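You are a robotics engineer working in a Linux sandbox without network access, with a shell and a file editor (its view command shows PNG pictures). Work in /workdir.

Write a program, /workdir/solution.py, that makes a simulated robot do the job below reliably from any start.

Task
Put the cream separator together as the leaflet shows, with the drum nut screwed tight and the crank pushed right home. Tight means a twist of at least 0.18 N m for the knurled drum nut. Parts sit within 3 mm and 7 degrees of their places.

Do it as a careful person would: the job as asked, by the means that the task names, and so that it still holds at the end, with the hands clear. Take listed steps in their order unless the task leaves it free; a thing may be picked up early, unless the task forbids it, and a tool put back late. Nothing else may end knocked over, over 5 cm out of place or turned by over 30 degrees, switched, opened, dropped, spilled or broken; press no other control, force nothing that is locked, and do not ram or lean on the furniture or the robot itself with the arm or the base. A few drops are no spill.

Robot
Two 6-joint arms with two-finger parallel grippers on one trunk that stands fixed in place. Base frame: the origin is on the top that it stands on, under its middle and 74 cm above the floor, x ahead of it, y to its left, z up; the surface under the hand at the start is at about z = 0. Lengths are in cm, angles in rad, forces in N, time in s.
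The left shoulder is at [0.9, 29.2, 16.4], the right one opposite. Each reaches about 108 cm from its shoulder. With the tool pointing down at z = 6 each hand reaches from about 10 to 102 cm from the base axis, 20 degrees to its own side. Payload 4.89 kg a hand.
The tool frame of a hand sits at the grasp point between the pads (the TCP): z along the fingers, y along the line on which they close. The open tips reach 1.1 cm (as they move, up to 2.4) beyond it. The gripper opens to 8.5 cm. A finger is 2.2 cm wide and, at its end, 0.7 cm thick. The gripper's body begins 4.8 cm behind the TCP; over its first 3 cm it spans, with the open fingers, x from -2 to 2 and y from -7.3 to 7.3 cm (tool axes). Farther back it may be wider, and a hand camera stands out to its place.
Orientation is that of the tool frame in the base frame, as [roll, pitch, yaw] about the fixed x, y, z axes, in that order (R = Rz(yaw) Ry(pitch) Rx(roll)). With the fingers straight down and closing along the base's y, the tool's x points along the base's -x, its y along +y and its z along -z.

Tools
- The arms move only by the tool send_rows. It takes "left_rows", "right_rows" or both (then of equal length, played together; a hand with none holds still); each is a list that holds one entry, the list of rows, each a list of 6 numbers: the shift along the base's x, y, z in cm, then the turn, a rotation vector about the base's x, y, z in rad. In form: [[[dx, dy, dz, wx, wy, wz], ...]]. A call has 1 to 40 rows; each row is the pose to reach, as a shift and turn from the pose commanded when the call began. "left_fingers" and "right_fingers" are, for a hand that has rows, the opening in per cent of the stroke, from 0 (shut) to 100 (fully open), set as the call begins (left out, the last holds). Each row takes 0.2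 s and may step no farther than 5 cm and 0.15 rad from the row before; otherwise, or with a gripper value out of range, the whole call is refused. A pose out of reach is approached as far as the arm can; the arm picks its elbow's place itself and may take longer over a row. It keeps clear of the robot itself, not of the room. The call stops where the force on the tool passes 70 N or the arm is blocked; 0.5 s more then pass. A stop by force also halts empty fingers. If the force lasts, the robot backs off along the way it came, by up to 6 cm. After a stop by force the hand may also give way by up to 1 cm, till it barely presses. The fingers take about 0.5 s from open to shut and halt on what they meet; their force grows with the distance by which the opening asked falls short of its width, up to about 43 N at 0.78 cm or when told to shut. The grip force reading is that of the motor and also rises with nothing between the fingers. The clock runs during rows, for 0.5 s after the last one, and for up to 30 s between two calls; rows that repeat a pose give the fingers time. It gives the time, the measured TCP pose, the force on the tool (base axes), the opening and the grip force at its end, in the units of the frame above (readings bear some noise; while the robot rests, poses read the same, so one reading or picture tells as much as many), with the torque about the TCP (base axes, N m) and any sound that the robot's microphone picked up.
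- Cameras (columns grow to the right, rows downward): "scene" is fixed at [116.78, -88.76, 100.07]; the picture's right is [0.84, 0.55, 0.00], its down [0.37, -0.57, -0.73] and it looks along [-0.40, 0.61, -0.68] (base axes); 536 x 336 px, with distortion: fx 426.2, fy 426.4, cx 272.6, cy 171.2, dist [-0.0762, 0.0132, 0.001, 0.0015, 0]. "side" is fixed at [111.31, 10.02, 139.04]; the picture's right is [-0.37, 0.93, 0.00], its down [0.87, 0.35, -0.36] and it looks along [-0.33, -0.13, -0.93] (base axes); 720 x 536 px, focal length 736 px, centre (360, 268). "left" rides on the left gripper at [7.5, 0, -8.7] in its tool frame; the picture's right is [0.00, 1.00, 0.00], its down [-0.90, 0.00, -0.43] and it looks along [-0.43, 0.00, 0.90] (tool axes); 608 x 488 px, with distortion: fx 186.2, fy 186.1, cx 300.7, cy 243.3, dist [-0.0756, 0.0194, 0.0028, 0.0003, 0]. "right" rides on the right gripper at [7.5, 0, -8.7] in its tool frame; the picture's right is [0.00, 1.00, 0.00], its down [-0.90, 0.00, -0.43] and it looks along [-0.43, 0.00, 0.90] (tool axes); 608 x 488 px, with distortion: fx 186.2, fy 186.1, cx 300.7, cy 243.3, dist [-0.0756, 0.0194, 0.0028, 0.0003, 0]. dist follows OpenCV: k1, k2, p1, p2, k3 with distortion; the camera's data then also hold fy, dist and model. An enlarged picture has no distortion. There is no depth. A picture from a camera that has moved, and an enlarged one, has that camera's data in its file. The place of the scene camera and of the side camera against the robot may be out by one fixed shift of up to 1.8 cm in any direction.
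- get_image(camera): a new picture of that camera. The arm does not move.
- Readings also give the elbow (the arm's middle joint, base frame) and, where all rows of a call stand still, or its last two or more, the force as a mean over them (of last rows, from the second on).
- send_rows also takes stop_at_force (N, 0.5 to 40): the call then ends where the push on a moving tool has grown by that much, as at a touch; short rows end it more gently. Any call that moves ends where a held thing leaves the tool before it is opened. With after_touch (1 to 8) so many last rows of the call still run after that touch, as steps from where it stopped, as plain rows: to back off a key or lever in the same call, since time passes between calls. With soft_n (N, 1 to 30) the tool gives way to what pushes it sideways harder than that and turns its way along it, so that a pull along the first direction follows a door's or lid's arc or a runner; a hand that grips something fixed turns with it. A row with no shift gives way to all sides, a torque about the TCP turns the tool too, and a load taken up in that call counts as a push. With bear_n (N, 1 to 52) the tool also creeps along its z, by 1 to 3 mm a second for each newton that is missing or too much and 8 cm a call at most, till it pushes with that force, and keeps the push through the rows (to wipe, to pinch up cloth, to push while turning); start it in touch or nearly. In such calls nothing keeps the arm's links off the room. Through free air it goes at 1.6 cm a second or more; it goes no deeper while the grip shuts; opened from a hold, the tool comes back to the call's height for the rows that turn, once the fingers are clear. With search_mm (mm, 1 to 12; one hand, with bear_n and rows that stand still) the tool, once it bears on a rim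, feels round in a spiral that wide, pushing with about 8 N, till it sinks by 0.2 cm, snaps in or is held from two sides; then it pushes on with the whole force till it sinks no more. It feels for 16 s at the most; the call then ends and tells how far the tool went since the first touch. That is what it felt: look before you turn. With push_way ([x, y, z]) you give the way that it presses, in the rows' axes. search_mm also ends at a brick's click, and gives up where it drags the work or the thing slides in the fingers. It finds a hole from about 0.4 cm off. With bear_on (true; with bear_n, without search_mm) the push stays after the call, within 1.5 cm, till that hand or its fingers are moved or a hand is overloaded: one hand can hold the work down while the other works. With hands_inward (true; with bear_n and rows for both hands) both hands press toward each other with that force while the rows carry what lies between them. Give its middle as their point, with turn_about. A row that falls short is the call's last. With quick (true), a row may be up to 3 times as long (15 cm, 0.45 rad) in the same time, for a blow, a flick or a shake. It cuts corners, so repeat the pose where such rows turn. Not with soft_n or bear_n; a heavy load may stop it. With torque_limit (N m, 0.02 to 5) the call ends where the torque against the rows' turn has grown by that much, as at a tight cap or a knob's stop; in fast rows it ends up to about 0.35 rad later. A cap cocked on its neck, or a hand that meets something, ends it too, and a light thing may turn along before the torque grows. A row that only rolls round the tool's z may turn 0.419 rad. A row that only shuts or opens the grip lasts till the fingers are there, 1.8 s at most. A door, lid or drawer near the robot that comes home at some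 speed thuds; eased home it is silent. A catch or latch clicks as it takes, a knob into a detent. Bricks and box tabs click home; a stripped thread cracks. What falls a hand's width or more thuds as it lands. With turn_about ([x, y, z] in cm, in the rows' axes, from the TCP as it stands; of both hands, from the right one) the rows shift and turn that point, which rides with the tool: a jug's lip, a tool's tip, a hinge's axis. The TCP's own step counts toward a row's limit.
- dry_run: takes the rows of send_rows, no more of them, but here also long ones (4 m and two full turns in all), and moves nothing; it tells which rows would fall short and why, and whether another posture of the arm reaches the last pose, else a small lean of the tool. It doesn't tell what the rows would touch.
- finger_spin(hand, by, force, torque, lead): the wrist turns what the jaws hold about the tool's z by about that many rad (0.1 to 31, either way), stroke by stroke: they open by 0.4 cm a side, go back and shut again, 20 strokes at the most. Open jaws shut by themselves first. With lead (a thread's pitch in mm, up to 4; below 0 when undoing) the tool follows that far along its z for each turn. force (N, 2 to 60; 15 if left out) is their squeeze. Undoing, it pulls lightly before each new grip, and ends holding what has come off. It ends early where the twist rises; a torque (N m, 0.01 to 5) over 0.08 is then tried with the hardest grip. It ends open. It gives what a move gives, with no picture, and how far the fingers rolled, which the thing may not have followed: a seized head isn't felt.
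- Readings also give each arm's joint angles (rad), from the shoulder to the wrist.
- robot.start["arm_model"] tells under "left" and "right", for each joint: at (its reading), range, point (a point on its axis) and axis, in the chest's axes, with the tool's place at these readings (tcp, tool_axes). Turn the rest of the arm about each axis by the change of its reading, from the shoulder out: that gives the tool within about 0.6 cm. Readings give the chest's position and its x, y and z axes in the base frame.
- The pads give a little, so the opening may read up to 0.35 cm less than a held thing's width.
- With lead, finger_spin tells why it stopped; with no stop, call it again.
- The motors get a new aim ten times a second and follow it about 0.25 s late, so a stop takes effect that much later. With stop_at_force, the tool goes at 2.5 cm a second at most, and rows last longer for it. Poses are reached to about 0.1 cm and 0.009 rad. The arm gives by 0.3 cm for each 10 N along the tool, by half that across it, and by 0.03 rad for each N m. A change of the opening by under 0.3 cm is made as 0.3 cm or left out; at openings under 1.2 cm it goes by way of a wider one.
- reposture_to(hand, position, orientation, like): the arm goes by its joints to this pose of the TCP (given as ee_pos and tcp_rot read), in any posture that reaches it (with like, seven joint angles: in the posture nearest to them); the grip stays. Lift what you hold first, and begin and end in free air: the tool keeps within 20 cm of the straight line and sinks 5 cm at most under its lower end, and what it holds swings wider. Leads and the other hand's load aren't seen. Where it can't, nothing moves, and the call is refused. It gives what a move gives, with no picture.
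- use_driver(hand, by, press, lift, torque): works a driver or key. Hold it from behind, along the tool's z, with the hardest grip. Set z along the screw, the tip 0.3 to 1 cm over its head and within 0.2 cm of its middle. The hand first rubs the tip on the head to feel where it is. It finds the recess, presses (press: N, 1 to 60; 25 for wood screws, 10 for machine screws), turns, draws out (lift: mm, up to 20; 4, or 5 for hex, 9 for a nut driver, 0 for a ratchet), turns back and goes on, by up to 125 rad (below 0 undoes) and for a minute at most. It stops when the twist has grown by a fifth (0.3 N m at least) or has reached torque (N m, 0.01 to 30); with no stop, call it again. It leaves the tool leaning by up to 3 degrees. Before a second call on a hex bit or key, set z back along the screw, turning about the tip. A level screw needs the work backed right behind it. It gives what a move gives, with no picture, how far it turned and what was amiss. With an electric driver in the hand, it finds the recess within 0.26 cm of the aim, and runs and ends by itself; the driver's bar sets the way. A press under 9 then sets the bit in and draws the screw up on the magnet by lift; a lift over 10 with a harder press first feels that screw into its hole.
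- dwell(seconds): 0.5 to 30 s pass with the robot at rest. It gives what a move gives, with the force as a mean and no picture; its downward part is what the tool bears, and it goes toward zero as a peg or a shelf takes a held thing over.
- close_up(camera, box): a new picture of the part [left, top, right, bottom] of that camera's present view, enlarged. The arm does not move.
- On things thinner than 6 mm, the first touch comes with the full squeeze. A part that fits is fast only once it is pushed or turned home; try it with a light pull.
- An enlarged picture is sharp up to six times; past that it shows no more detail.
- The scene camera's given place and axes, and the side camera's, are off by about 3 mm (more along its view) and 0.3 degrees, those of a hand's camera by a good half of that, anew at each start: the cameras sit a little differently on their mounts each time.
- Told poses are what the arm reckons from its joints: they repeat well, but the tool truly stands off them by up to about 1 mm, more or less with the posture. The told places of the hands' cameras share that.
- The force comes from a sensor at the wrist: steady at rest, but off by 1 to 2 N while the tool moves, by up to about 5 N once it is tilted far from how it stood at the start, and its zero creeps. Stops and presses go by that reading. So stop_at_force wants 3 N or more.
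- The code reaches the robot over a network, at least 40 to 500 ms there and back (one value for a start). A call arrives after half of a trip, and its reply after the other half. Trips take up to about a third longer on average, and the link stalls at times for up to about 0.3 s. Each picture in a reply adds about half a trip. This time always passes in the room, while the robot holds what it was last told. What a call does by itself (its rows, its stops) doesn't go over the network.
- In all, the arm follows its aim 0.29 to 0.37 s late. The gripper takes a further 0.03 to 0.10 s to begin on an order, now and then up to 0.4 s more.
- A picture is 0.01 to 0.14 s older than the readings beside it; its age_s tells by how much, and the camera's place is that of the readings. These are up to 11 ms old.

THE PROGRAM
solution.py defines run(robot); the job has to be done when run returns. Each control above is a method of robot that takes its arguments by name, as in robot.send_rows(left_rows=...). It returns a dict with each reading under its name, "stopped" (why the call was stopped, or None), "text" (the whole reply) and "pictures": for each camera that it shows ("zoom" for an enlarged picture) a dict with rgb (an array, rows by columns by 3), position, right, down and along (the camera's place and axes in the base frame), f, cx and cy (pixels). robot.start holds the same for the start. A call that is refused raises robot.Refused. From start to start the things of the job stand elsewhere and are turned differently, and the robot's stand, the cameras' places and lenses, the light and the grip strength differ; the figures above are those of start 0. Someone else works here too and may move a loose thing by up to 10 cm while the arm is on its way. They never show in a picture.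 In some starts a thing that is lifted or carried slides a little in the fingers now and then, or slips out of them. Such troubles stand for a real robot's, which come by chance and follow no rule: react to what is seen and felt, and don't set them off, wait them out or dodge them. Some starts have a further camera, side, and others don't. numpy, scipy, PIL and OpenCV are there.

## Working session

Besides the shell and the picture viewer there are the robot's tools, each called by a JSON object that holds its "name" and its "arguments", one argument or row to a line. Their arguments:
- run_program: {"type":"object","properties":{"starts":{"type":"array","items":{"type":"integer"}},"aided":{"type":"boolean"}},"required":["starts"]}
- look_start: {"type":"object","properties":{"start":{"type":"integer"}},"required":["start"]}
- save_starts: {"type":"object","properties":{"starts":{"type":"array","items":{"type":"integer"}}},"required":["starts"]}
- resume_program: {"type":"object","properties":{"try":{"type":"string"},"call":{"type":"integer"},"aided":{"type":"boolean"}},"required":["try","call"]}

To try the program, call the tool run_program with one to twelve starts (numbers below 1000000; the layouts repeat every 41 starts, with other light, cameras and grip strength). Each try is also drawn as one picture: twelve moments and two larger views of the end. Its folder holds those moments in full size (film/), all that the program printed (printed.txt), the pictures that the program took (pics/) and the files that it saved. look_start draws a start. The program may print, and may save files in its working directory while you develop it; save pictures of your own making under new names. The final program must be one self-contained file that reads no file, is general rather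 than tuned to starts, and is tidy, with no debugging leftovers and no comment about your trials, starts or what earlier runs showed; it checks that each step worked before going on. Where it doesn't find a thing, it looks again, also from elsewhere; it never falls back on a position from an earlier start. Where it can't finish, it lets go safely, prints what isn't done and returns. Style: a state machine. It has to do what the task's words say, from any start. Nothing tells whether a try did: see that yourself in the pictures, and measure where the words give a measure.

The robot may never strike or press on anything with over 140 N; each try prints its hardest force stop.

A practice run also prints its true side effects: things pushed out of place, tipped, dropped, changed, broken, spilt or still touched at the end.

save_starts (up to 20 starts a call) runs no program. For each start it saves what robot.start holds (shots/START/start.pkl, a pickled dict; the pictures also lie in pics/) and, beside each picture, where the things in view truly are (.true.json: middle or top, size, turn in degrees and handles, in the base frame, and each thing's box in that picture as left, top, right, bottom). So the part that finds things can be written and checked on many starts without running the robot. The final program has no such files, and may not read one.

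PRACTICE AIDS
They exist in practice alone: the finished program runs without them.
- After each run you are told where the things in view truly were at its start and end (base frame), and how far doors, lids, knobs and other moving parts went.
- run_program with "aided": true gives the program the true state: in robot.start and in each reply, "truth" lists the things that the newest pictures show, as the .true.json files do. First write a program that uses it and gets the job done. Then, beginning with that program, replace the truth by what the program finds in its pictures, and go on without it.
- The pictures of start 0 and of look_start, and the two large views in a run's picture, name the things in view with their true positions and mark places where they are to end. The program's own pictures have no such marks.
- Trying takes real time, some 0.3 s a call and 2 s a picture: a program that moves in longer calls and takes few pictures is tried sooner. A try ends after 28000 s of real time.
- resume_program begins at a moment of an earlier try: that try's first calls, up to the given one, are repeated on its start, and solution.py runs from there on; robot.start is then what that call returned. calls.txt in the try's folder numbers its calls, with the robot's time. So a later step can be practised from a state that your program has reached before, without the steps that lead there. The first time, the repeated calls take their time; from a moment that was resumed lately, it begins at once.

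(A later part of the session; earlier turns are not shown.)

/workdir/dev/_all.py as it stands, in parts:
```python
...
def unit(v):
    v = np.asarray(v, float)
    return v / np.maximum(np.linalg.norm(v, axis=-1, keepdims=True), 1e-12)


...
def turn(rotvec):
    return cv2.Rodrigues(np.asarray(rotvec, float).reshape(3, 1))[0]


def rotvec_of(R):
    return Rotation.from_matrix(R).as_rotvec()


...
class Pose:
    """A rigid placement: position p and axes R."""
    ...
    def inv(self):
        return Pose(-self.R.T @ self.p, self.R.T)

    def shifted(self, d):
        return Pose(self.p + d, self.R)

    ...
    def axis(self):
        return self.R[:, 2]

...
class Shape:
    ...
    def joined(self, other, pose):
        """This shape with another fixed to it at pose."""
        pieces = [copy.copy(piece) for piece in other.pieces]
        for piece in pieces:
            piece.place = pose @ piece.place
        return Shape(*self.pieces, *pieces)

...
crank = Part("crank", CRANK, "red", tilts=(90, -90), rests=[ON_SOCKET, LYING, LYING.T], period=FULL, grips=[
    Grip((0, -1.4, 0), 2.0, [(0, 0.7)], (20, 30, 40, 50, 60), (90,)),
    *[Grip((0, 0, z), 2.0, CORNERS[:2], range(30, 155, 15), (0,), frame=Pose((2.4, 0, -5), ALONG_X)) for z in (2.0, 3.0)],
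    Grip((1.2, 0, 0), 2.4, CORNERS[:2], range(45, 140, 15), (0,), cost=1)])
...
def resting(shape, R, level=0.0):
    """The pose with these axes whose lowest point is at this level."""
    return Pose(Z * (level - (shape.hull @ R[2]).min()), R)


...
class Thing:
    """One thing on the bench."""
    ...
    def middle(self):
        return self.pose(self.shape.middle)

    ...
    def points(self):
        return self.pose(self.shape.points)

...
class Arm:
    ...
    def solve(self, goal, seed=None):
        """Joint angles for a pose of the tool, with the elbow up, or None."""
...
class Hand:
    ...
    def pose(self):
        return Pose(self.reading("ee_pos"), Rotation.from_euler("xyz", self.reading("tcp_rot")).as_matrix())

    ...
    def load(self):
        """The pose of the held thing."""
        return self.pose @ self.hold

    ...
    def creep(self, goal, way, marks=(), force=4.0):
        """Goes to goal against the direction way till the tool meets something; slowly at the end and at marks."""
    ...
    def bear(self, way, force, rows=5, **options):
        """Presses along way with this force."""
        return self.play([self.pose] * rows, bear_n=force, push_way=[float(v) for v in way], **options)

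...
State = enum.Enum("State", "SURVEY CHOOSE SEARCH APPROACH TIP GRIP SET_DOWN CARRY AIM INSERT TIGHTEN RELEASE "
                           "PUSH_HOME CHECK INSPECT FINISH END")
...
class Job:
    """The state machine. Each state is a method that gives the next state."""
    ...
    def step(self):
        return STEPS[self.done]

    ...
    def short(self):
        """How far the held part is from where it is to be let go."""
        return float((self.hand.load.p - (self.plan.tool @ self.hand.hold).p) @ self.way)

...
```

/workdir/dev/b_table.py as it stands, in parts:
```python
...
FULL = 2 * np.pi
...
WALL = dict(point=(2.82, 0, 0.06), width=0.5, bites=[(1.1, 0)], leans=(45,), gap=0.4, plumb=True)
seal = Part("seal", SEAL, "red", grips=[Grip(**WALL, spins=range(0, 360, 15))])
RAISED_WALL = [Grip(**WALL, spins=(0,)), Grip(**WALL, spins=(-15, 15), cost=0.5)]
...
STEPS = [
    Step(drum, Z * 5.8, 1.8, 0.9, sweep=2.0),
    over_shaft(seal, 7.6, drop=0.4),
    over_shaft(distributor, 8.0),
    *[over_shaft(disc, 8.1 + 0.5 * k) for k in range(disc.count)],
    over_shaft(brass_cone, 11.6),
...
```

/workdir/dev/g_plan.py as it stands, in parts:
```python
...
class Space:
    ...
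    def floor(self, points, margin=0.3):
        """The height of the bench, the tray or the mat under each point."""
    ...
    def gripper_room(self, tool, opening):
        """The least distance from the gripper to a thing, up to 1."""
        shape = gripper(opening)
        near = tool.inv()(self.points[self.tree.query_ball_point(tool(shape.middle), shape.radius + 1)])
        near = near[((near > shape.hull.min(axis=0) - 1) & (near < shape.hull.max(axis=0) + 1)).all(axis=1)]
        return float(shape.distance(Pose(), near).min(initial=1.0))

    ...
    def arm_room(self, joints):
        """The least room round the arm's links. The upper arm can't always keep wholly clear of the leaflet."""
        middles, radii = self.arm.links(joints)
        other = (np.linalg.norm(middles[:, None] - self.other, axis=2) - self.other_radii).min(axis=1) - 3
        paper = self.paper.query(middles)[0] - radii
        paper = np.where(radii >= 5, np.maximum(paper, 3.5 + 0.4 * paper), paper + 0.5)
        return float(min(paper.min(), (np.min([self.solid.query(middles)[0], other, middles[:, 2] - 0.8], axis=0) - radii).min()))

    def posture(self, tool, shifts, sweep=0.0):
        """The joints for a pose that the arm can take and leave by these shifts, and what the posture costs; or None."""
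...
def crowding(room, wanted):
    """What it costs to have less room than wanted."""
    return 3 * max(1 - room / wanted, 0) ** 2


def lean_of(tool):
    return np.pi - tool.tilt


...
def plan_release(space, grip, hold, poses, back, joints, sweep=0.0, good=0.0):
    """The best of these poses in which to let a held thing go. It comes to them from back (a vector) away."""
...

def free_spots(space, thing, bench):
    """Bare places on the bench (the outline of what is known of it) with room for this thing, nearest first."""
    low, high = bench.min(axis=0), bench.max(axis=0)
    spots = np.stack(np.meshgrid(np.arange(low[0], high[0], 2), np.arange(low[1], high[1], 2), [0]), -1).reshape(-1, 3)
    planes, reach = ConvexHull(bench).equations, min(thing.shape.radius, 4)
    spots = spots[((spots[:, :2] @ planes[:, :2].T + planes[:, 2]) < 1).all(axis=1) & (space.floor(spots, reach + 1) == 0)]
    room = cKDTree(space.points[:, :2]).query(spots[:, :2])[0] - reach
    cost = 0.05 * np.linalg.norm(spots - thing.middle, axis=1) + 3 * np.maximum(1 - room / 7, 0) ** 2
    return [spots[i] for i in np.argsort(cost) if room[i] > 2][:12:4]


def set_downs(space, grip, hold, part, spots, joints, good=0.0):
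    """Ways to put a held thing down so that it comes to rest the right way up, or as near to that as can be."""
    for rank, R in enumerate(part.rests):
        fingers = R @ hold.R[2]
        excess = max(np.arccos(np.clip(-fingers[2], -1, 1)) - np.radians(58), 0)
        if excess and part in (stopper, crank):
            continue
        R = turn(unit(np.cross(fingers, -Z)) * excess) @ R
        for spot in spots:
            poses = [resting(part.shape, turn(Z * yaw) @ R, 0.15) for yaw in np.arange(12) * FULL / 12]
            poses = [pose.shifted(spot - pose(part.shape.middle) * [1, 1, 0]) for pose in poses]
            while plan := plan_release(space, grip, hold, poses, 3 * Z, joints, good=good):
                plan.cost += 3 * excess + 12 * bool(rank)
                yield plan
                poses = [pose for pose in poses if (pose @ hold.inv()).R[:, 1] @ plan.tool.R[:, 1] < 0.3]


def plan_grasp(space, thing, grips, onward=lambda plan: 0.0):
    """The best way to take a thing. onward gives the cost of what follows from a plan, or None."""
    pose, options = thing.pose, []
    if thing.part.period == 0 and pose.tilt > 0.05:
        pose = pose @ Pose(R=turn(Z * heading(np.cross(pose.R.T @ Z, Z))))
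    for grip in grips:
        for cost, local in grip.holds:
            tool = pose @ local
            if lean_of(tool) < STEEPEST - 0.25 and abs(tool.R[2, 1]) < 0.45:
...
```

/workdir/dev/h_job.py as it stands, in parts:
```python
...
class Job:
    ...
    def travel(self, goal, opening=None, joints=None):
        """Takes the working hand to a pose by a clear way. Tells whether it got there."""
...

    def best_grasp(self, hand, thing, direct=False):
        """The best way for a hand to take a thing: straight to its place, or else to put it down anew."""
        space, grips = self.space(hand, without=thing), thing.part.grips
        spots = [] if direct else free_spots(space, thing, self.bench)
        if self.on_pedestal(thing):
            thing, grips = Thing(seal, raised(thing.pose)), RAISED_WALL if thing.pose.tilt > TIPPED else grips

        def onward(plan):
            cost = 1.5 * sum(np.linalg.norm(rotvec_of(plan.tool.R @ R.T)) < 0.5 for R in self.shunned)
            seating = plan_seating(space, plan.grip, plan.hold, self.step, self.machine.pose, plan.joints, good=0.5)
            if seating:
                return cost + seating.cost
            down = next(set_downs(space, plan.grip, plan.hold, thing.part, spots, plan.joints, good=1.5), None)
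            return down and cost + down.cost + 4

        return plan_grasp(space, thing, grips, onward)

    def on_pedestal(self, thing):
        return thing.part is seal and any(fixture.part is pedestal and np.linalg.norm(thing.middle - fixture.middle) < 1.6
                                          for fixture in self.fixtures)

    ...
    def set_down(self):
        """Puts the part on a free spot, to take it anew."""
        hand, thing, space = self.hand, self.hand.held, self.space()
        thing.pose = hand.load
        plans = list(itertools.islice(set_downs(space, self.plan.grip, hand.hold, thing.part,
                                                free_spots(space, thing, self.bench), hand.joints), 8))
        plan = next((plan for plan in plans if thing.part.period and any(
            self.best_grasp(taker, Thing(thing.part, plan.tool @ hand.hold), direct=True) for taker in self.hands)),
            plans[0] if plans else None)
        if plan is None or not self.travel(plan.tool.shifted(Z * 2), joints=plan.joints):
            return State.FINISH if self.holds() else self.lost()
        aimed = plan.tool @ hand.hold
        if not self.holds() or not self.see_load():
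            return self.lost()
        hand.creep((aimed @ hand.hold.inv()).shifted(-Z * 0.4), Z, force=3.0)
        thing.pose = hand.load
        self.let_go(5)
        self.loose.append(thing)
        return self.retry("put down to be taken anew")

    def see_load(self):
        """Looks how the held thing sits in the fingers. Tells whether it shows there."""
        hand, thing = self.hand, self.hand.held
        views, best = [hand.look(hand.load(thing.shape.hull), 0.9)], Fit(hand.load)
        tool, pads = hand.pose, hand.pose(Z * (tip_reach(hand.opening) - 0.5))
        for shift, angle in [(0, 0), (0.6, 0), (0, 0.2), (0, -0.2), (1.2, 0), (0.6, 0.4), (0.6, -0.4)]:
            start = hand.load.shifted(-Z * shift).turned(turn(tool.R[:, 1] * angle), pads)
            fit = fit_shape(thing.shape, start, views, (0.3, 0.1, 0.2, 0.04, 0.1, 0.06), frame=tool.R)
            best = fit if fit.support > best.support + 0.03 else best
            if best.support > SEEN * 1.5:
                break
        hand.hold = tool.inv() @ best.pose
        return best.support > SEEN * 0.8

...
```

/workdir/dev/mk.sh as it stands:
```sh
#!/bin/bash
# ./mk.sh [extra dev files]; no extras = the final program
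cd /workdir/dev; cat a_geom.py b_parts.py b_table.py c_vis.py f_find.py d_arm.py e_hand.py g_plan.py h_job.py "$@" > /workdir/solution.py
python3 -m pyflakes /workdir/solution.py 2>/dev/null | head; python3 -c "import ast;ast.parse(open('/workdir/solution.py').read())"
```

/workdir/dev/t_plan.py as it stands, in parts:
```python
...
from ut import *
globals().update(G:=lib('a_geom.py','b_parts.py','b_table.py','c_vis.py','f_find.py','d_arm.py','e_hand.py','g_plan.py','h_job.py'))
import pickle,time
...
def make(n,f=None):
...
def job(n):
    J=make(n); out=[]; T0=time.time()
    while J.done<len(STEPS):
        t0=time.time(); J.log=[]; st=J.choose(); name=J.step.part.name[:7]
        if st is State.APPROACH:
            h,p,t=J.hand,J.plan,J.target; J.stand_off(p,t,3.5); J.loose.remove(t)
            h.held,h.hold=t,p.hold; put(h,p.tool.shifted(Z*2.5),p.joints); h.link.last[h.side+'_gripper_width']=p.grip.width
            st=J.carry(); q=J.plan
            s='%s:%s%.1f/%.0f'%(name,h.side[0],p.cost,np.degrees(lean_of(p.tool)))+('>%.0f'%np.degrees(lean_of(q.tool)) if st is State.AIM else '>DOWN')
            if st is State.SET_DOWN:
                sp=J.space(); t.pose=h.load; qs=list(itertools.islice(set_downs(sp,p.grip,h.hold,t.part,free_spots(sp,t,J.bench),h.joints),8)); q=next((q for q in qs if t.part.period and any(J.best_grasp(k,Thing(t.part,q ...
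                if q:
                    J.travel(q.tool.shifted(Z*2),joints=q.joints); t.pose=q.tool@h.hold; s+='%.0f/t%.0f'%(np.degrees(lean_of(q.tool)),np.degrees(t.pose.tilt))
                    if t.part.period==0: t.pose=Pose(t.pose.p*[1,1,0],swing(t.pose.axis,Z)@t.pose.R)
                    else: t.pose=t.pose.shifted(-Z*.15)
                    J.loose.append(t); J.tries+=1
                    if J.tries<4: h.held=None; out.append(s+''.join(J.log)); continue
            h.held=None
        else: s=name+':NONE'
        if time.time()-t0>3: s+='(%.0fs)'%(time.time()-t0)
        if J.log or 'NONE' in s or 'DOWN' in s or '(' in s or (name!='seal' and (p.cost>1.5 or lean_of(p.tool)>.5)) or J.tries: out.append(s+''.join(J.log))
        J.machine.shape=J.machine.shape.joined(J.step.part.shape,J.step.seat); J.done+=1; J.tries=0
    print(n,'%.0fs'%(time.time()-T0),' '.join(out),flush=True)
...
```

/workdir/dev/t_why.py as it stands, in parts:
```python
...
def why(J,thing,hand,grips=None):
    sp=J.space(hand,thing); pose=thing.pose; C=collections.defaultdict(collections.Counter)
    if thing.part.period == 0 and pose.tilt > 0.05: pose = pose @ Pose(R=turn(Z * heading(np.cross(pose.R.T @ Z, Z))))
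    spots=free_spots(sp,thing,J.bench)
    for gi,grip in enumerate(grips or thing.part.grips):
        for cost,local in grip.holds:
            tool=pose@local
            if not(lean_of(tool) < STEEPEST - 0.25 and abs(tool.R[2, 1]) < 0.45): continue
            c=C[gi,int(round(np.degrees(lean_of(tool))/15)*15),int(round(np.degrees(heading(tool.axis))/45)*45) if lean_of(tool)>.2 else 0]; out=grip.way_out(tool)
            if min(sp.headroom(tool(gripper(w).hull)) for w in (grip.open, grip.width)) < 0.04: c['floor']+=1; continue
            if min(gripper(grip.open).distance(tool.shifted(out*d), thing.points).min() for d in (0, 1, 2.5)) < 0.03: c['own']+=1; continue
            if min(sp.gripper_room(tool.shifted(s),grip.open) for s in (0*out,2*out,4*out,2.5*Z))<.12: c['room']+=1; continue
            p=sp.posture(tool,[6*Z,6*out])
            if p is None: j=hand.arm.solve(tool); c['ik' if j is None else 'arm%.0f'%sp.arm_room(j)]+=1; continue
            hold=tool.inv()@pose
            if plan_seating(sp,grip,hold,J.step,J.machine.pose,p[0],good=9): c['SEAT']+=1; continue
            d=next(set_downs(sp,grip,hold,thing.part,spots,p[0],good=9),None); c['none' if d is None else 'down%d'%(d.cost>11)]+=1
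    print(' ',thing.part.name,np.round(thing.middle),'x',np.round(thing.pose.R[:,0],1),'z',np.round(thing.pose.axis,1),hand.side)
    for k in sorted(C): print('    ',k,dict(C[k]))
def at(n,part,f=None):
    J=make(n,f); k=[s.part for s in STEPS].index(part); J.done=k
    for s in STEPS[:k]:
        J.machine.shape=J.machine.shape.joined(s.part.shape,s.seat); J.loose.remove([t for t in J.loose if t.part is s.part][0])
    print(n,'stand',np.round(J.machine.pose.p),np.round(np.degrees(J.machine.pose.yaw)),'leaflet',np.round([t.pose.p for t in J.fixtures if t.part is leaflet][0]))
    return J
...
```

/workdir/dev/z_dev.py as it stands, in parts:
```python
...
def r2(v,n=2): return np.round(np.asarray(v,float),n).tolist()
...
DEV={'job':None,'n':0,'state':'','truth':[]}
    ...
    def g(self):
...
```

```bash
cd /workdir/dev; cat > ed.py <<'EOF'
def sub(f,a,b,n=1):
    s=open('/workdir/dev/'+f).read(); assert s.count(a)>=1,(f,a); assert n==0 or s.count(a)==n,(f,a,s.count(a)); open('/workdir/dev/'+f,'w').write(s.replace(a,b))
def between(f,a,b,new):
    s=open('/workdir/dev/'+f).read(); i=s.index(a); j=s.index(b,i+1); open('/workdir/dev/'+f,'w').write(s[:i]+new+s[j:])
EOF
python3 - <<'EOF'
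from ed import *
sub('b_table.py','spins=range(0, 360, 15))])','spins=range(0, 360, 30))])')
between('g_plan.py','def set_downs','def plan_grasp','''def set_downs(space, grip, hold, part, rests, spots, joints, good=0.0):
    """Ways to put a held thing down in one of rests, or as near to it as can be; each with the better rests."""
    for rank, R in enumerate(rests):
        fingers = R @ hold.R[2]
        excess = max(np.arccos(np.clip(-fingers[2], -1, 1)) - np.radians(58), 0)
        if excess and part in (stopper, crank):
            continue
        R = turn(unit(np.cross(fingers, -Z)) * excess) @ R
        for spot in spots:
            poses = [resting(part.shape, turn(Z * yaw) @ R, 0.15) for yaw in np.arange(12) * FULL / 12]
            poses = [pose.shifted(spot - pose(part.shape.middle) * [1, 1, 0]) for pose in poses]
            while plan := plan_release(space, grip, hold, poses, 3 * Z, joints, good=good):
                plan.cost += 3 * excess + 8 * bool(rank)
                yield plan, rests[:min(rank, 1)]
                poses = [pose for pose in poses if np.linalg.norm(rotvec_of((pose @ hold.inv()).R @ plan.tool.R.T)) > 1.2]


''')
sub('h_job.py','''    def best_grasp(self, hand, thing, direct=False):
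        """The best way for a hand to take a thing: straight to its place, or else to put it down anew."""
        space, grips = self.space(hand, without=thing), thing.part.grips
        spots = [] if direct else free_spots(space, thing, self.bench)''','''    def best_grasp(self, hand, thing, rests=None):
        """The best way for a hand to take a thing: straight to its place, or else to put it down in one of rests."""
        space, grips = self.space(hand, without=thing), thing.part.grips
        spots, rests = free_spots(space, thing, self.bench), thing.part.rests if rests is None else rests''')
sub('h_job.py','''            down = next(set_downs(space, plan.grip, plan.hold, thing.part, spots, plan.joints, good=1.5), None)
            return down and cost + down.cost + 4
''','''            for down, _ in set_downs(space, plan.grip, plan.hold, thing.part, rests, spots, plan.joints, good=1.5):
                return cost + down.cost + 4
            return None
''')
between('h_job.py','        plans = list(itertools.islice(set_downs','        if plan is None or not self.travel(plan.tool.shifted(Z * 2)','''        plan = self.best_set_down()
''')
sub('h_job.py','''        hand, thing, space = self.hand, self.hand.held, self.space()
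        thing.pose = hand.load
        plan = self.best''','''        hand, thing = self.hand, self.hand.held
        plan = self.best''')
sub('h_job.py','''    def on_pedestal(self''','''    def best_set_down(self):
        """Where to put the held thing down so that the next grasp gets further."""
        hand, part, space, first = self.hand, self.hand.held.part, self.space(), None
        spots = free_spots(space, Thing(part, hand.load), self.bench)
        for plan, better in itertools.islice(set_downs(space, self.plan.grip, hand.hold, part, part.rests, spots, hand.joints), 9):
            lying, first = Thing(part, plan.tool @ hand.hold), first or plan
            if not part.period or any(self.best_grasp(taker, lying, better) for taker in self.hands):
                return plan
        return first

    def on_pedestal(self''')
between('t_plan.py','qs=list(',"\n                if q:","q=J.best_set_down()")
sub('t_why.py',"d=next(set_downs(sp,grip,hold,thing.part,spots,p[0],good=9),None); c['none' if d is None else 'down%d'%(d.cost>11)]+=1","d=next(set_downs(sp,grip,hold,thing.part,thing.part.rests,spots,p[0],good=9),None); c['none' if d is None else 'down%d'%len(d[1])]+=1")
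sub('t_plan.py',"    J=make(n); out=[]; T0=time.time()\n","""    J=make(n); out=[]; T0=time.time()
    for s in STEPS[:int(os.environ.get('K',0))]:
        J.machine.shape=J.machine.shape.joined(s.part.shape,s.seat); J.loose.remove([t for t in J.loose if t.part is s.part][0]); J.done+=1
""")
EOF
time K=18 python3 t_plan.py
```

```text
0 10s crank:r13.8/1>DOWN0/t90 crank:l7.2/60>DOWN34/t73 crank:r2.2/13>60
3 13s crank:r13.6/3>DOWN0/t90 crank:r13.6/0>DOWN0/t90 crank:r13.6/0>DOWN0/t90 crank:r13.6/0>DOWN0/t90
7 15s stopper:r4.3/47>45 crank:r13.8/1>DOWN0/t90 crank:r7.4/45>DOWN48/t73 crank:l2.0/13>60(3s)
12 13s stopper:r4.6/58>30 crank:r14.2/2>DOWN0/t90 crank:r6.5/45>DOWN48/t73 crank:l2.5/23>50
20 11s stopper:r3.5/29>55 crank:r14.5/15>DOWN15/t90 crank:l7.8/60>DOWN34/t73 crank:r1.9/53>20
21 10s crank:r14.6/15>DOWN15/t90 crank:r7.7/45>DOWN48/t73 crank:r1.8/23>50NOROUTE
13 39s crank:r14.5/1>DOWN0/t90 crank:r7.5/45>DOWN45/t90 crank:r6.2/45>DOWN45/t90 crank:r6.2/45>DOWN45/t90(11s)
25 24s stopper:r9.2/10>DOWN5/t90 stopper:r8.0/20>DOWN20/t90 stopper:r2.8/60>30 crank:r14.9/0>DOWN0/t90NOROUTE crank:l6.3/45>DOWN48/t73 crank:l1.7/43>30
28 12s stopper:r3.5/21>65(5s) crank:r13.7/1>DOWN0/t90 crank:r7.3/60>DOWN34/t73 crank:r1.6/33>40
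34 17s stopper:r6.8/4>DOWN5/t90 stopper:l2.4/35>55 crank:r14.3/1>DOWN0/t90 crank:r6.3/45>DOWN48/t73 crank:l1.6/33>40
31 31s stopper:r9.3/23>DOWN20/t90 stopper:r2.4/45>45 crank:r13.6/1>DOWN0/t90 crank:r6.8/45>DOWN45/t90 crank:r6.2/45>DOWN45/t90 crank:r6.2/45>DOWN45/t90(8s)
38 12s stopper:r2.4/34>55 crank:r14.4/1>DOWN0/t90 crank:r6.2/45>DOWN48/t73 crank:l2.7/13>60
real	1m44.321s
user	3m24.355s
sys	0m0.111s
```

```bash
cd /workdir/dev; python3 - <<'EOF'
from ed import *
between('g_plan.py','def free_spots','def set_downs','''def free_spots(space, thing, bench):
    """A few flat places with room for this thing, best first. bench outlines what is known of the bench."""
    low, high = bench.min(axis=0), bench.max(axis=0)
    spots = np.stack(np.meshgrid(np.arange(low[0], high[0], 2), np.arange(low[1], high[1], 2), [0.0]), -1).reshape(-1, 3)
    planes, reach = ConvexHull(bench).equations, min(thing.shape.radius, 4)
    spots[:, 2] = space.floor(spots, reach + 1)
    room = cKDTree(space.points[:, :2]).query(spots[:, :2])[0] - reach
    usable = ((spots[:, :2] @ planes[:, :2].T + planes[:, 2]) < 1).all(axis=1) & (room > 2)
    usable &= spots[:, 2] == space.floor(spots, -reach - 1)
    overhead = space.tree.query(spots + 18 * Z)[0]
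    cost = 0.03 * np.linalg.norm(spots - thing.middle, axis=1) + crowding(room, 7) + crowding(overhead, 22)
    chosen = []
    for spot in spots[usable][np.argsort(cost[usable])]:
        if len(chosen) < 4 and all(np.linalg.norm(spot - other) > 12 for other in chosen):
            chosen.append(spot)
    return chosen


''')
sub('g_plan.py','return 3 * max(1 - room / wanted, 0) ** 2','return 3 * np.maximum(1 - room / wanted, 0) ** 2')
sub('t_plan.py',"s+='%.0f/t%.0f'%(np.degrees(lean_of(q.tool)),np.degrees(t.pose.tilt))","s+='%.0f/t%.0f@%d,%d'%(np.degrees(lean_of(q.tool)),np.degrees(t.pose.tilt),*t.middle[:2])")
sub('t_plan.py',"Pose(t.pose.p*[1,1,0],","Pose([*t.pose.p[:2],J.space().floor(t.pose.p[None])[0]],")
EOF
time K=18 python3 t_plan.py; cat > t_seat.py <<'EOF'
from t_why import *
for n in map(int,sys.argv[1:]):
    J=at(n,crank); g=crank.grips[0]; t=[t for t in J.loose if t.part is crank][0]
    for h in J.hands:
        sp=J.space(h,t); o=[]
        for c,loc in g.holds:
            tool=J.machine.pose@J.step.seat.shifted(X*J.step.drop)@loc
            if loc.axis[0]>0: continue
            j=h.arm.solve(tool); back=J.way*1.8
            o.append('%d%s:%s'%(round(np.degrees(lean_of(tool))),'+-'[int(loc.R[1,1]<0)],'ik' if j is None else 'a%.1f g%.1f%s'%(sp.arm_room(j),sp.gripper_room(tool,g.open),'' if sp.posture(tool,[back+2*Z,-5*tool.axis]) else 'X')))
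        print('  ',h.side,' '.join(o))
EOF
python3 t_seat.py 13 31 21 25
```

```text
0 6s crank:r13.7/1>DOWN0/t90@40,-14 crank:r7.5/45>DOWN48/t73@40,-14 crank:r1.6/23>50
3 9s crank:r13.6/3>DOWN0/t90@36,-13 crank:r6.8/45>DOWN48/t73@36,-13 crank:l1.9/13>60NOROUTE
7 12s stopper:r4.3/47>45 crank:r13.8/1>DOWN0/t90@78,0 crank:l6.6/45>DOWN48/t73@80,14 crank:r2.6/53>20
12 12s stopper:r4.6/58>30 crank:r14.2/2>DOWN0/t90@65,1 crank:r6.5/45>DOWN48/t73@65,1 crank:l2.5/23>50
13 13s crank:r15.1/44>DOWN45/t90@21,-24 crank:r8.6/60>DOWN34/t73@35,-10 crank:l2.1/23>50
20 14s stopper:r3.5/29>55 crank:r15.1/15>DOWN15/t90@32,-34 crank:r8.9/60>DOWN34/t73@52,-32NOROUTENOROUTE crank:r2.3/53>20NOROUTE
21 10s crank:r14.9/30>DOWN30/t90@31,-44 crank:r6.6/45>DOWN48/t73@31,-46 crank:r1.7/43>30NOROUTE
25 12s stopper:r7.5/10>DOWN5/t90@44,-28 stopper:r2.2/35>55 crank:r13.7/0>DOWN0/t90@36,-10 crank:r7.0/45>DOWN48/t73@36,-10 crank:l2.8/13>60
28 10s stopper:r3.5/21>65(3s) crank:r13.8/1>DOWN0/t90@66,-2 crank:r6.3/45>DOWN48/t73@66,-2 crank:r1.6/33>40
34 9s stopper:r6.7/4>DOWN5/t90@53,-29 stopper:r2.2/45>45 crank:r13.7/1>DOWN0/t90@45,-9 crank:r7.4/45>DOWN48/t73@45,-9 crank:r1.8/13>60
31 28s stopper:r9.5/23>DOWN20/t90@33,-28 stopper:r3.4/25>65 crank:r14.4/14>DOWN15/t90@33,-28 crank:r6.2/45>DOWN48/t73@53,-26 crank:r5.7/34>DOWN34/t73@53,-26 crank:r5.7/34>DOWN34/t73@53,-26(6s)
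38 16s stopper:r2.4/34>55 crank:r15.0/29>DOWN30/t90@32,-38 crank:r6.1/45>DOWN48/t73@32,-38 crank:r5.7/34>DOWN34/t73@32,-38 crank:r5.7/34>DOWN34/t73@32,-38
13 stand [44. 10.  0.] 89.0 leaflet [28. 16.  0.]
   right 20+:a5.2 g0.0 20-:a5.2 g1.0 30+:a5.0 g1.0X 30-:a5.0 g1.0X 40+:ik 40-:ik 50+:ik 50-:ik 60+:ik 60-:ik
   left 20+:a4.3 g0.0 20-:a4.3 g1.0 30+:a3.8 g1.0 30-:a3.8 g1.0 40+:a3.2 g1.0 40-:a3.2 g1.0 50+:a2.7 g1.0 50-:a2.7 g1.0 60+:a2.3 g1.0 60-:a2.3 g1.0
31 stand [60. 15.  0.] 0.0 leaflet [37. 13.  0.]
   right 20+:ik 20-:ik 30+:ik 30-:ik 40+:ik 40-:ik 50+:ik 50-:ik 60+:ik 60-:ik
   left 20+:a3.5 g0.0 20-:a3.5 g1.0 30+:a2.4 g1.0 30-:a2.4 g1.0X 40+:a1.9 g1.0X 40-:ik 50+:ik 50-:ik 60+:ik 60-:ik
21 stand [54. -6.  0.] 92.0 leaflet [37. -6.  0.]
   right 20+:a3.5 g0.0 20-:a3.5 g1.0 30+:a4.6 g1.0 30-:a4.7 g1.0 40+:a5.0 g1.0 40-:a5.0 g1.0 50+:a4.0 g1.0 50-:a4.0 g1.0 60+:a1.9 g1.0X 60-:a1.9 g1.0X
   left 20+:a5.9 g0.0 20-:a5.9 g1.0 30+:a8.6 g1.0 30-:a8.6 g1.0 40+:a9.6 g1.0 40-:a9.6 g1.0 50+:a9.6 g1.0 50-:a9.6 g1.0 60+:a9.6 g1.0 60-:a9.6 g1.0
25 stand [48.  7.  0.] 103.0 leaflet [28.  3.  0.]
   right 20+:a3.6 g0.0 20-:a3.6 g1.0 30+:a4.5 g1.0 30-:a4.5 g1.0 40+:a3.4 g1.0 40-:a3.4 g1.0 50+:a2.0 g1.0X 50-:a2.0 g1.0X 60+:ik 60-:ik
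   left 20+:a5.4 g0.0 20-:a5.4 g1.0 30+:a4.9 g1.0 30-:a4.9 g1.0 40+:a4.4 g1.0 40-:a4.4 g1.0 50+:a3.9 g1.0 50-:a3.9 g1.0 60+:a3.6 g1.0 60-:a3.6 g1.0
real	1m17.765s
user	2m31.693s
sys	0m0.142s
```

```bash
cd /workdir/dev; cat > y_skip.py <<'EOF'

_survey=Job.survey
def survey(self):
    s=_survey(self); self.done=SKIP; return s
Job.survey=survey
EOF
echo "SKIP=13" > y_k.py; ./mk.sh z_dev.py y_skip.py y_k.py
```

```text
(no output)
```

{"name": "run_program", "arguments": {
  "starts": [0],
  "aided": true
}}

```text
start 0: the program ran to its end; ended at 486 s after 187 calls; force stops 0; side effects: none; picture: runs/027_start0/film.png
truly, at the start (base frame, cm): separator stand middle [50.5, 7.9, 5.2], turned -86.0 degrees; drum bottom middle [29.4, -34.7, 4.9], turned 5.0 degrees; drum seal middle [39.4, -30.2, 1.9], turned 90.0 degrees; milk distributor middle [39.4, -21.8, 3.1], turned 90.0 degrees; cone disc middle [69.4, -41.7, 1.3], turned -25.0 degrees; cone disc middle [64.6, -30.2, 2.5], turned 90.0 degrees; cone disc middle [64.6, -21.8, 2.5], turned 90.0 degrees; cone disc middle [63.3, -3.6, 0.8], turned 178.0 degrees; cone disc middle [60.8, -42.4, 1.6], turned 70.0 degrees; cone disc middle [56.2, -30.2, 2.5], turned 90.0 degrees; cone disc middle [56.2, -21.8, 2.5], turned 90.0 degrees; brass cone middle [66.8, 5.6, 1.1], turned 143.0 degrees; drum hood middle [39.4, -13.4, 4.0], turned 90.0 degrees; milk float middle [47.5, -27.5, 1.8], turned -82.0 degrees; milk stopper middle [47.8, -21.8, 4.6], turned 90.0 degrees; separator crank middle [47.9, -13.5, 1.8], turned 90.0 degrees
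truly, at the end (base frame, cm): separator stand middle [50.5, 7.9, 5.2], turned -86.0 degrees; drum bottom middle [29.4, -34.7, 4.9], turned 5.0 degrees; drum seal middle [39.4, -30.2, 1.9], turned 90.0 degrees; milk distributor middle [39.4, -21.8, 3.1], turned 90.0 degrees; cone disc middle [69.4, -41.7, 1.3], turned -25.0 degrees; cone disc middle [64.6, -30.2, 2.5], turned 90.0 degrees; cone disc middle [64.6, -21.8, 2.5], turned 90.0 degrees; cone disc middle [63.3, -3.6, 0.8], turned 178.0 degrees; cone disc middle [60.8, -42.4, 1.6], turned 70.0 degrees; cone disc middle [56.2, -30.2, 2.5], turned 90.0 degrees; cone disc middle [56.2, -21.8, 2.5], turned 90.0 degrees; brass cone middle [66.8, 5.6, 1.1], turned 143.0 degrees; drum hood middle [39.4, -13.4, 4.0], turned 90.0 degrees; milk float middle [47.5, -27.5, 1.8], turned -82.0 degrees; milk stopper middle [47.8, -21.8, 4.6], turned 90.0 degrees; separator crank middle [47.9, -13.5, 1.8], turned 90.0 degrees
0.01]  
    c130  {left_fingers: 100.0} -> [60.03, 2.05, 42.03] w8.50 F[0.6, 0.1, 0.0] T[-0.01, 0.11, -0.03]  
   steel spout [37.0, 3.25, 4.88] y-90 t67.2 0.64 missing []
CHOOSE steel spout left t=332 c134
steel spout: no way to take it
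      plan left cost 0.26 lean 0 [50.24, 10.17, 11.84] j [0.4, 0.2, 1.9, 2.2, 1.6, -2.4] cpu 0.0
CHOOSE steel spout left t=332 c134
      plan left cost 0.26 lean 0 [50.24, 10.17, 11.84] j [0.4, 0.2, 1.9, 2.2, 1.6, -2.4] cpu 0.0
SEARCH steel spout left t=332 c134
    c135  {left_fingers: 100.0} -> [50.99, 38.03, 42.0] w8.50 F[0.2, -0.5, 0.6] T[0.07, 0.04, -0.01]  
    c140  {left_fingers: 100.0} -> [47.04, 14.96, 41.96] w8.50 F[0.3, 0.1, 0.2] T[-0.03, 0.07, -0.02]  
    c146  {right_fingers: 100.0} -> [51.0, -38.03, 41.98] w8.50 F[0.1, -0.6, -0.1] T[0.09, 0.0, 0.02]  
    c151  {right_fingers: 100.0} -> [46.98, -15.02, 42.02] w8.50 F[-0.1, -0.2, 0.5] T[0.04, -0.03, 0.04]  
steel spout: not found
    missing ['steel spout']
CHOOSE steel spout right t=381 c155
      plan right cost 0.26 lean 0 [50.24, 10.17, 11.84] j [0.4, 0.2, 1.9, 2.2, 1.6, -2.4] cpu 0.0
SEARCH steel spout right t=381 c155
    c156  {right_fingers: 100.0} -> [57.01, -31.99, 41.92] w8.50 F[-0.1, 0.2, 0.0] T[-0.03, 0.0, 0.02]  
    c161  {right_fingers: 100.0} -> [53.03, -9.01, 42.07] w8.50 F[0.1, -0.4, 0.0] T[0.06, 0.0, 0.02]  
   steel spout [28.06, -44.5, 4.04] y79 t65.3 0.37 missing []
CHOOSE steel spout right t=405 c165
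steel spout: no way to take it
      plan right cost 0.26 lean 0 [50.24, 10.17, 11.84] j [0.4, 0.2, 1.9, 2.2, 1.6, -2.4] cpu 0.0
CHOOSE steel spout right t=405 c165
      plan right cost 0.26 lean 0 [50.24, 10.17, 11.84] j [0.4, 0.2, 1.9, 2.2, 1.6, -2.4] cpu 0.0
SEARCH steel spout right t=405 c165
    c166  {right_fingers: 100.0} -> [50.02, -26.01, 41.93] w8.50 F[0.1, 0.0, 0.0] T[0.02, 0.01, 0.03]  
    c171  {right_fingers: 100.0} -> [45.96, -2.95, 42.04] w8.50 F[0.1, -0.1, 0.4] T[0.04, 0.0, 0.02]  
    c177  {left_fingers: 100.0} -> [50.0, 25.98, 41.94] w8.50 F[-0.2, 0.1, 0.6] T[-0.04, 0.0, -0.02]  
    c182  {left_fingers: 100.0} -> [45.98, 3.0, 42.05] w8.50 F[0.2, 0.2, 1.0] T[-0.02, 0.06, -0.01]  
   steel spout [47.58, 50.54, 4.36] y-90 t89.1 0.42 missing []
CHOOSE steel spout left t=461 c186
steel spout: no way to take it
      plan left cost 0.26 lean 0 [50.24, 10.17, 11.84] j [0.4, 0.2, 1.9, 2.2, 1.6, -2.4] cpu 0.0
FINISH steel spout left t=461 c186
Not put on: steel spout, cream spout, float chamber, float, tank, stopper, crank
```

```bash
cd /workdir/runs/027_start0; cat > /workdir/dev/lg.sh <<'EOF'
#!/bin/bash
# lg.sh RUN [from-regex] [n]: compact log
f=/workdir/runs/$1/printed.txt
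awk -v re="${2:-^SURVEY}" '$0~re{p=1} p' $f | grep -v -E "fingers: 100.0\} .*w8.[45].* T\[[^]]*\] *$|^RELEASE|^GRIP" | sed -E 's/ T\[[^]]*\]//; s/(left|right)_fingers/f/; s/stop_at_force/saf/; s/; the commanded pose is now.*//; s/, /,/g; s/^ +/ /' | cut -c1-${W:-190} | head -${3:-60}
EOF
chmod +x /workdir/dev/lg.sh; /workdir/dev/lg.sh 027_start0 '^CHOOSE' 60
```

```text
CHOOSE steel spout right t=81 c47
 plan left cost 0.33 lean 1 [66.93,35.53,7.25] j [-0.1,0.4,1.8,2.2,1.6,0.0] cpu 0.5
APPROACH steel spout left t=117 c48
 fit steel spout s0.65 n516 d[-0.13,-0.04,0.12] -> [66.84,35.56,0.94] y-86 t0.3  #0
 fit steel spout s0.59 n517 d[-0.06,-0.01,0.11] -> [66.83,35.55,0.91] y-86 t0.0  #1
 plan left cost 0.27 lean 0 [66.83,35.55,7.34] j [-0.1,0.4,1.8,2.2,1.6,-0.0] cpu 0.7
 c52  {saf: 4.0} -> [66.87,35.62,7.38] w8.50 F[0.1,-0.1,0.6]  
 c53  {f: 0.0} -> [66.89,35.61,7.36] w8.01 F[-0.0,-0.2,1.0]  
CARRY steel spout left t=129 c54
 plan left cost 0.26 lean 0 [50.33,10.1,11.85] j [0.4,0.2,1.9,2.2,1.6,-2.4] cpu 0.1
AIM steel spout left t=135 c55
 fit steel spout s0.62 n482 d[0.23,0.05,-0.03] -> [50.59,10.15,16.82] y108 t0.2  #2
 fit stand s0.41 n505 d[0.13,0.11,-0.02] -> [50.5,10.29,-0.02] y-86 t0.0 err [0.16,0.15,0.03] t0 #3
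INSERT steel spout left t=135 c57
 c58  {saf: 4.0} -> [50.29,10.2,12.38] w8.01 F[0.1,-0.4,0.7] load [50.55,10.33,5.9] y109 t0.1 
 c59  {bear_n: 8.0,search_mm: 3.0} -> [50.34,10.09,12.37] w8.01 F[-0.2,-0.4,7.6] load [50.6,10.26,5.89] y110 t0.3 the left tool went since the first touch: [0.02,-0.13,0.0] | stopped in row 
 c60  {saf: 6.0} -> [50.36,10.12,12.35] w8.01 F[0.3,0.5,0.6] load [50.63,10.27,5.87] y109 t0.1 
steel spout: it doesn't go on
AIM steel spout left t=155 c61
 fit steel spout s0.61 n482 d[0.01,0.01,-0.01] -> [50.58,10.26,16.39] y109 t0.3  #4
 fit stand s0.41 n523 d[0.01,0.01,-0.03] -> [50.51,10.3,-0.05] y-86 t0.0 err [0.17,0.16,-0.0] t0 #5
INSERT steel spout left t=155 c63
 c64  {saf: 4.0} -> [50.45,9.88,17.11] w1.33 F[1.7,-5.2,4.6] load [50.74,9.86,10.62] y109 t1.3 stopped in row 15 (left hand): the held thing left the tool
steel spout: it has left the fingers
 c65  {} -> [50.33,10.11,19.66] w0.00 F[0.4,-0.3,-0.1]  stopped in row 4 (left hand): the held thing left the tool
INSPECT steel spout left t=162 c65
 fit steel spout s0.16 n1319 d[-0.13,-0.21,0.24] -> [50.38,10.09,5.59] y106 t2.5  #6
 fit stand s0.22 n1671 d[0.0,0.0,0.0] -> [50.51,10.3,-0.05] y-86 t0.0 err [0.17,0.16,-0.0] t0 #7
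 fit stand s0.27 n1014 d[0.0,0.0,0.0] -> [50.51,10.3,-0.05] y-86 t0.0 err [0.17,0.16,-0.0] t0 #8
 fit steel spout s0.18 n1328 d[0.11,-0.77,0.28] -> [50.62,9.54,5.93] y108 t8.1  #9
 fit steel spout s0.20 n1382 d[-0.1,-0.12,0.31] -> [50.41,10.18,6.57] y108 t5.7  #10
 fit steel spout s0.21 n1424 d[-0.06,0.23,0.48] -> [50.45,10.54,7.33] y107 t5.1  #11
 fit steel spout s0.22 n1432 d[0.07,0.24,0.02] -> [50.58,10.54,7.47] y108 t3.6  #12
 fit steel spout s0.22 n1430 d[0.04,0.26,-0.48] -> [50.55,10.56,7.57] y108 t3.8  #13
 fit steel spout s0.20 n1406 d[-0.25,-0.25,-0.63] -> [50.26,10.06,8.02] y106 t9.0  #14
 fit steel spout s0.20 n1405 d[-0.28,-0.22,-1.11] -> [50.23,10.08,8.14] y106 t9.1  #15
 fit steel spout s0.19 n1429 d[-0.36,0.14,-1.14] -> [50.15,10.44,8.71] y105 t7.8  #16
 fit steel spout s0.14 n1438 d[-0.17,-0.01,-0.59] -> [50.34,10.3,9.86] y115 t6.7  #17
 fit steel spout s0.12 n1459 d[0.49,-0.22,0.43] -> [51.0,10.08,11.48] y115 t6.2  #18
 fit steel spout s0.13 n1475 d[0.49,-0.22,-0.05] -> [51.0,10.09,11.6] y115 t7.7  #19
 fit steel spout s0.12 n1478 d[0.48,-0.09,-0.47] -> [50.99,10.21,11.78] y112 t7.9  #20
 fit steel spout s0.11 n1482 d[0.15,0.26,-0.75] -> [50.66,10.56,12.11] y110 t3.6  #21
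 fit steel spout s0.09 n1480 d[0.1,0.27,-0.48] -> [50.61,10.57,12.98] y110 t3.5  #22
 fit steel spout s0.08 n1480 d[-0.34,-0.34,0.32] -> [50.17,9.96,14.37] y105 t2.4  #23
 fit steel spout s0.08 n1485 d[-0.38,0.5,-0.03] -> [50.13,10.8,14.63] y108 t6.5  #24
 fit steel spout s0.08 n1483 d[0.14,0.79,0.08] -> [50.65,11.09,15.33] y110 t7.5  #25
 fit steel spout s0.07 n1481 d[0.21,0.81,0.11] -> [50.72,11.11,15.96] y109 t9.4  #26
steel spout: it doesn't sit in its place
CHOOSE steel spout left t=180 c72
 plan left cost 0.26 lean 0 [50.24,10.17,11.84] j [0.4,0.2,1.9,2.2,1.6,-2.4] cpu 0.0
SEARCH steel spout left t=180 c72
 steel spout [42.32,54.6,4.32] y-32 t81.5 0.54 missing []
CHOOSE steel spout left t=192 c82
steel spout: no way to take it
 plan left cost 0.26 lean 0 [50.24,10.17,11.84] j [0.4,0.2,1.9,2.2,1.6,-2.4] cpu 0.0
CHOOSE steel spout left t=192 c82
 plan left cost 0.26 lean 0 [50.24,10.17,11.84] j [0.4,0.2,1.9,2.2,1.6,-2.4] cpu 0.0
SEARCH steel spout left t=192 c82
 steel spout [41.6,55.94,4.7] y99 t91.5 0.40 missing []
CHOOSE steel spout left t=216 c92
```

```bash
cd /workdir/runs/027_start0; grep -E "c59|c6[0-5] " printed.txt | cut -c1-420;  python3 /workdir/dev/ut.py /workdir/pics/m.png 3 0.6 o001* o002* o003* o006* o012* $(ls pics/*zoom.png | sed -n 36p)
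```

```text
    c59  {bear_n: 8.0, search_mm: 3.0} -> [50.34, 10.09, 12.37] w8.01 F[-0.2, -0.4, 7.6] T[0.01, 0.06, -0.02] load [50.6, 10.26, 5.89] y110 t0.3 the left tool went since the first touch: [0.02, -0.13, 0.0] | stopped in row 5 (left hand): it sank and bears again, or is held from two sides; the commanded pose is now the measured one
    c60  {stop_at_force: 6.0} -> [50.36, 10.12, 12.35] w8.01 F[0.3, 0.5, 0.6] T[-0.07, 0.02, 0.0] load [50.63, 10.27, 5.87] y109 t0.1 
    c64  {stop_at_force: 4.0} -> [50.45, 9.88, 17.11] w1.33 F[1.7, -5.2, 4.6] T[-0.53, -0.12, -0.08] load [50.74, 9.86, 10.62] y109 t1.3 stopped in row 15 (left hand): the held thing left the tool; the commanded pose is now the measured one
    c65  {} -> [50.33, 10.11, 19.66] w0.00 F[0.4, -0.3, -0.1] T[0.04, 0.07, -0.02]  stopped in row 4 (left hand): the held thing left the tool; the commanded pose is now the measured one
```

View /workdir/pics/m.png

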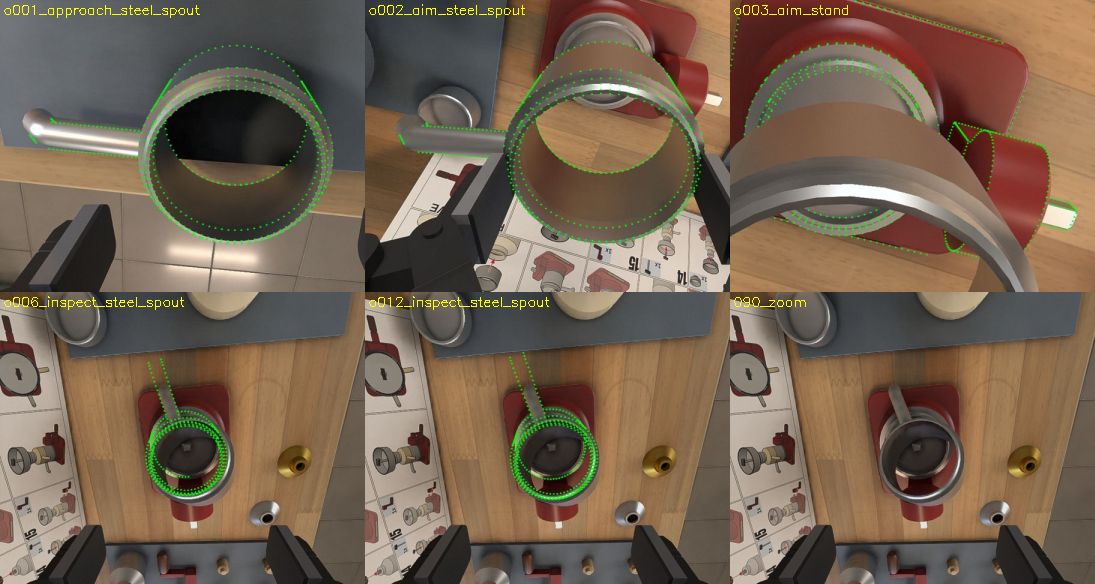

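```bash
cd /workdir; python3 - <<'EOF'
import cv2
a=cv2.imread('start0/pics/000_side.png'); b=cv2.imread('pics/leaflet0.png'); print(a.shape,b.shape)
b=cv2.resize(b,None,fx=536/b.shape[0],fy=536/b.shape[0],interpolation=cv2.INTER_AREA)
import numpy as np
cv2.imwrite('pics/m.png',np.hstack([a,b]))
EOF
ls start0/pics; cat start0/pics/000_side.json | head -c 600
```

```text
(536, 720, 3) (1230, 1900, 3)
000_left.json
000_left.png
000_right.json
000_right.png
000_scene.json
000_scene.png
000_side.json
000_side.png
{"position": [111.31, 10.02, 139.04], "right": [-0.3704, 0.9289, 0.0], "down": [0.8681, 0.3461, -0.3557], "along": [-0.3304, -0.1317, -0.9346], "f": 736.3, "cx": 360.0, "cy": 268.0, "age_s": 0.11}
```

View /workdir/pics/m.png

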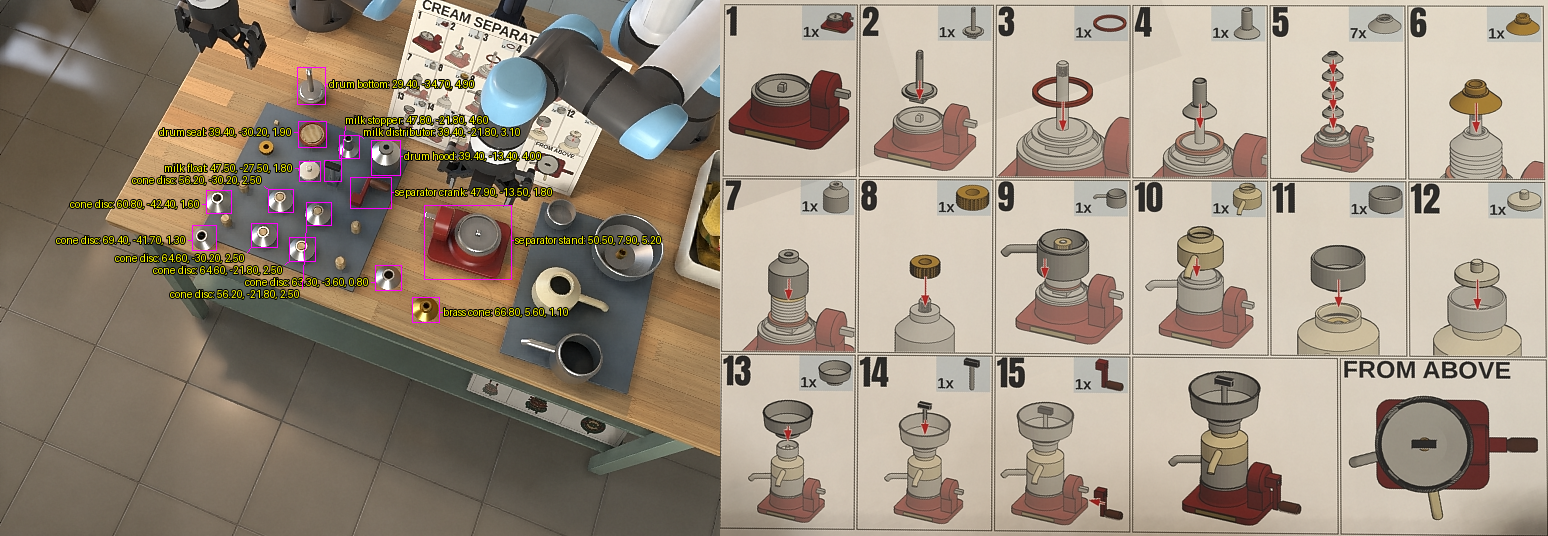

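```bash
cd /workdir/dev; cat > y_seat.py <<'EOF'

def insert(self):
    DEV['state']='insert'
    hand, step, way = self.hand, self.step, self.way
    goal = self.plan.tool.shifted(-way * 0.8)
    hand.creep(goal, way, [step.mouth - step.drop + 0.8,0.8,1.2,0.4])
    if self.short()>0.7: hand.bear(-way, 8, search_mm=3)
    for f in (6,15,25):
        hand.bear(-way,f); print('SHORT',step.part.name,f,r2(self.short()),r2(self.machine.pose.inv()(hand.load.p)))
    hand.bear(-way,3); d=self.short()
    if step.part is not crank:
        for s in STEPS[self.done:-1]: s.seat=s.seat.shifted(Z*d)
    return State.RELEASE
Job.insert=insert
_sits=Job.sits
def sits(self,views):
    print('SITS',_sits(self,views)); return True
Job.sits=sits
EOF
./mk.sh z_dev.py y_skip.py y_k.py y_seat.py
```

```text
(no output)
```

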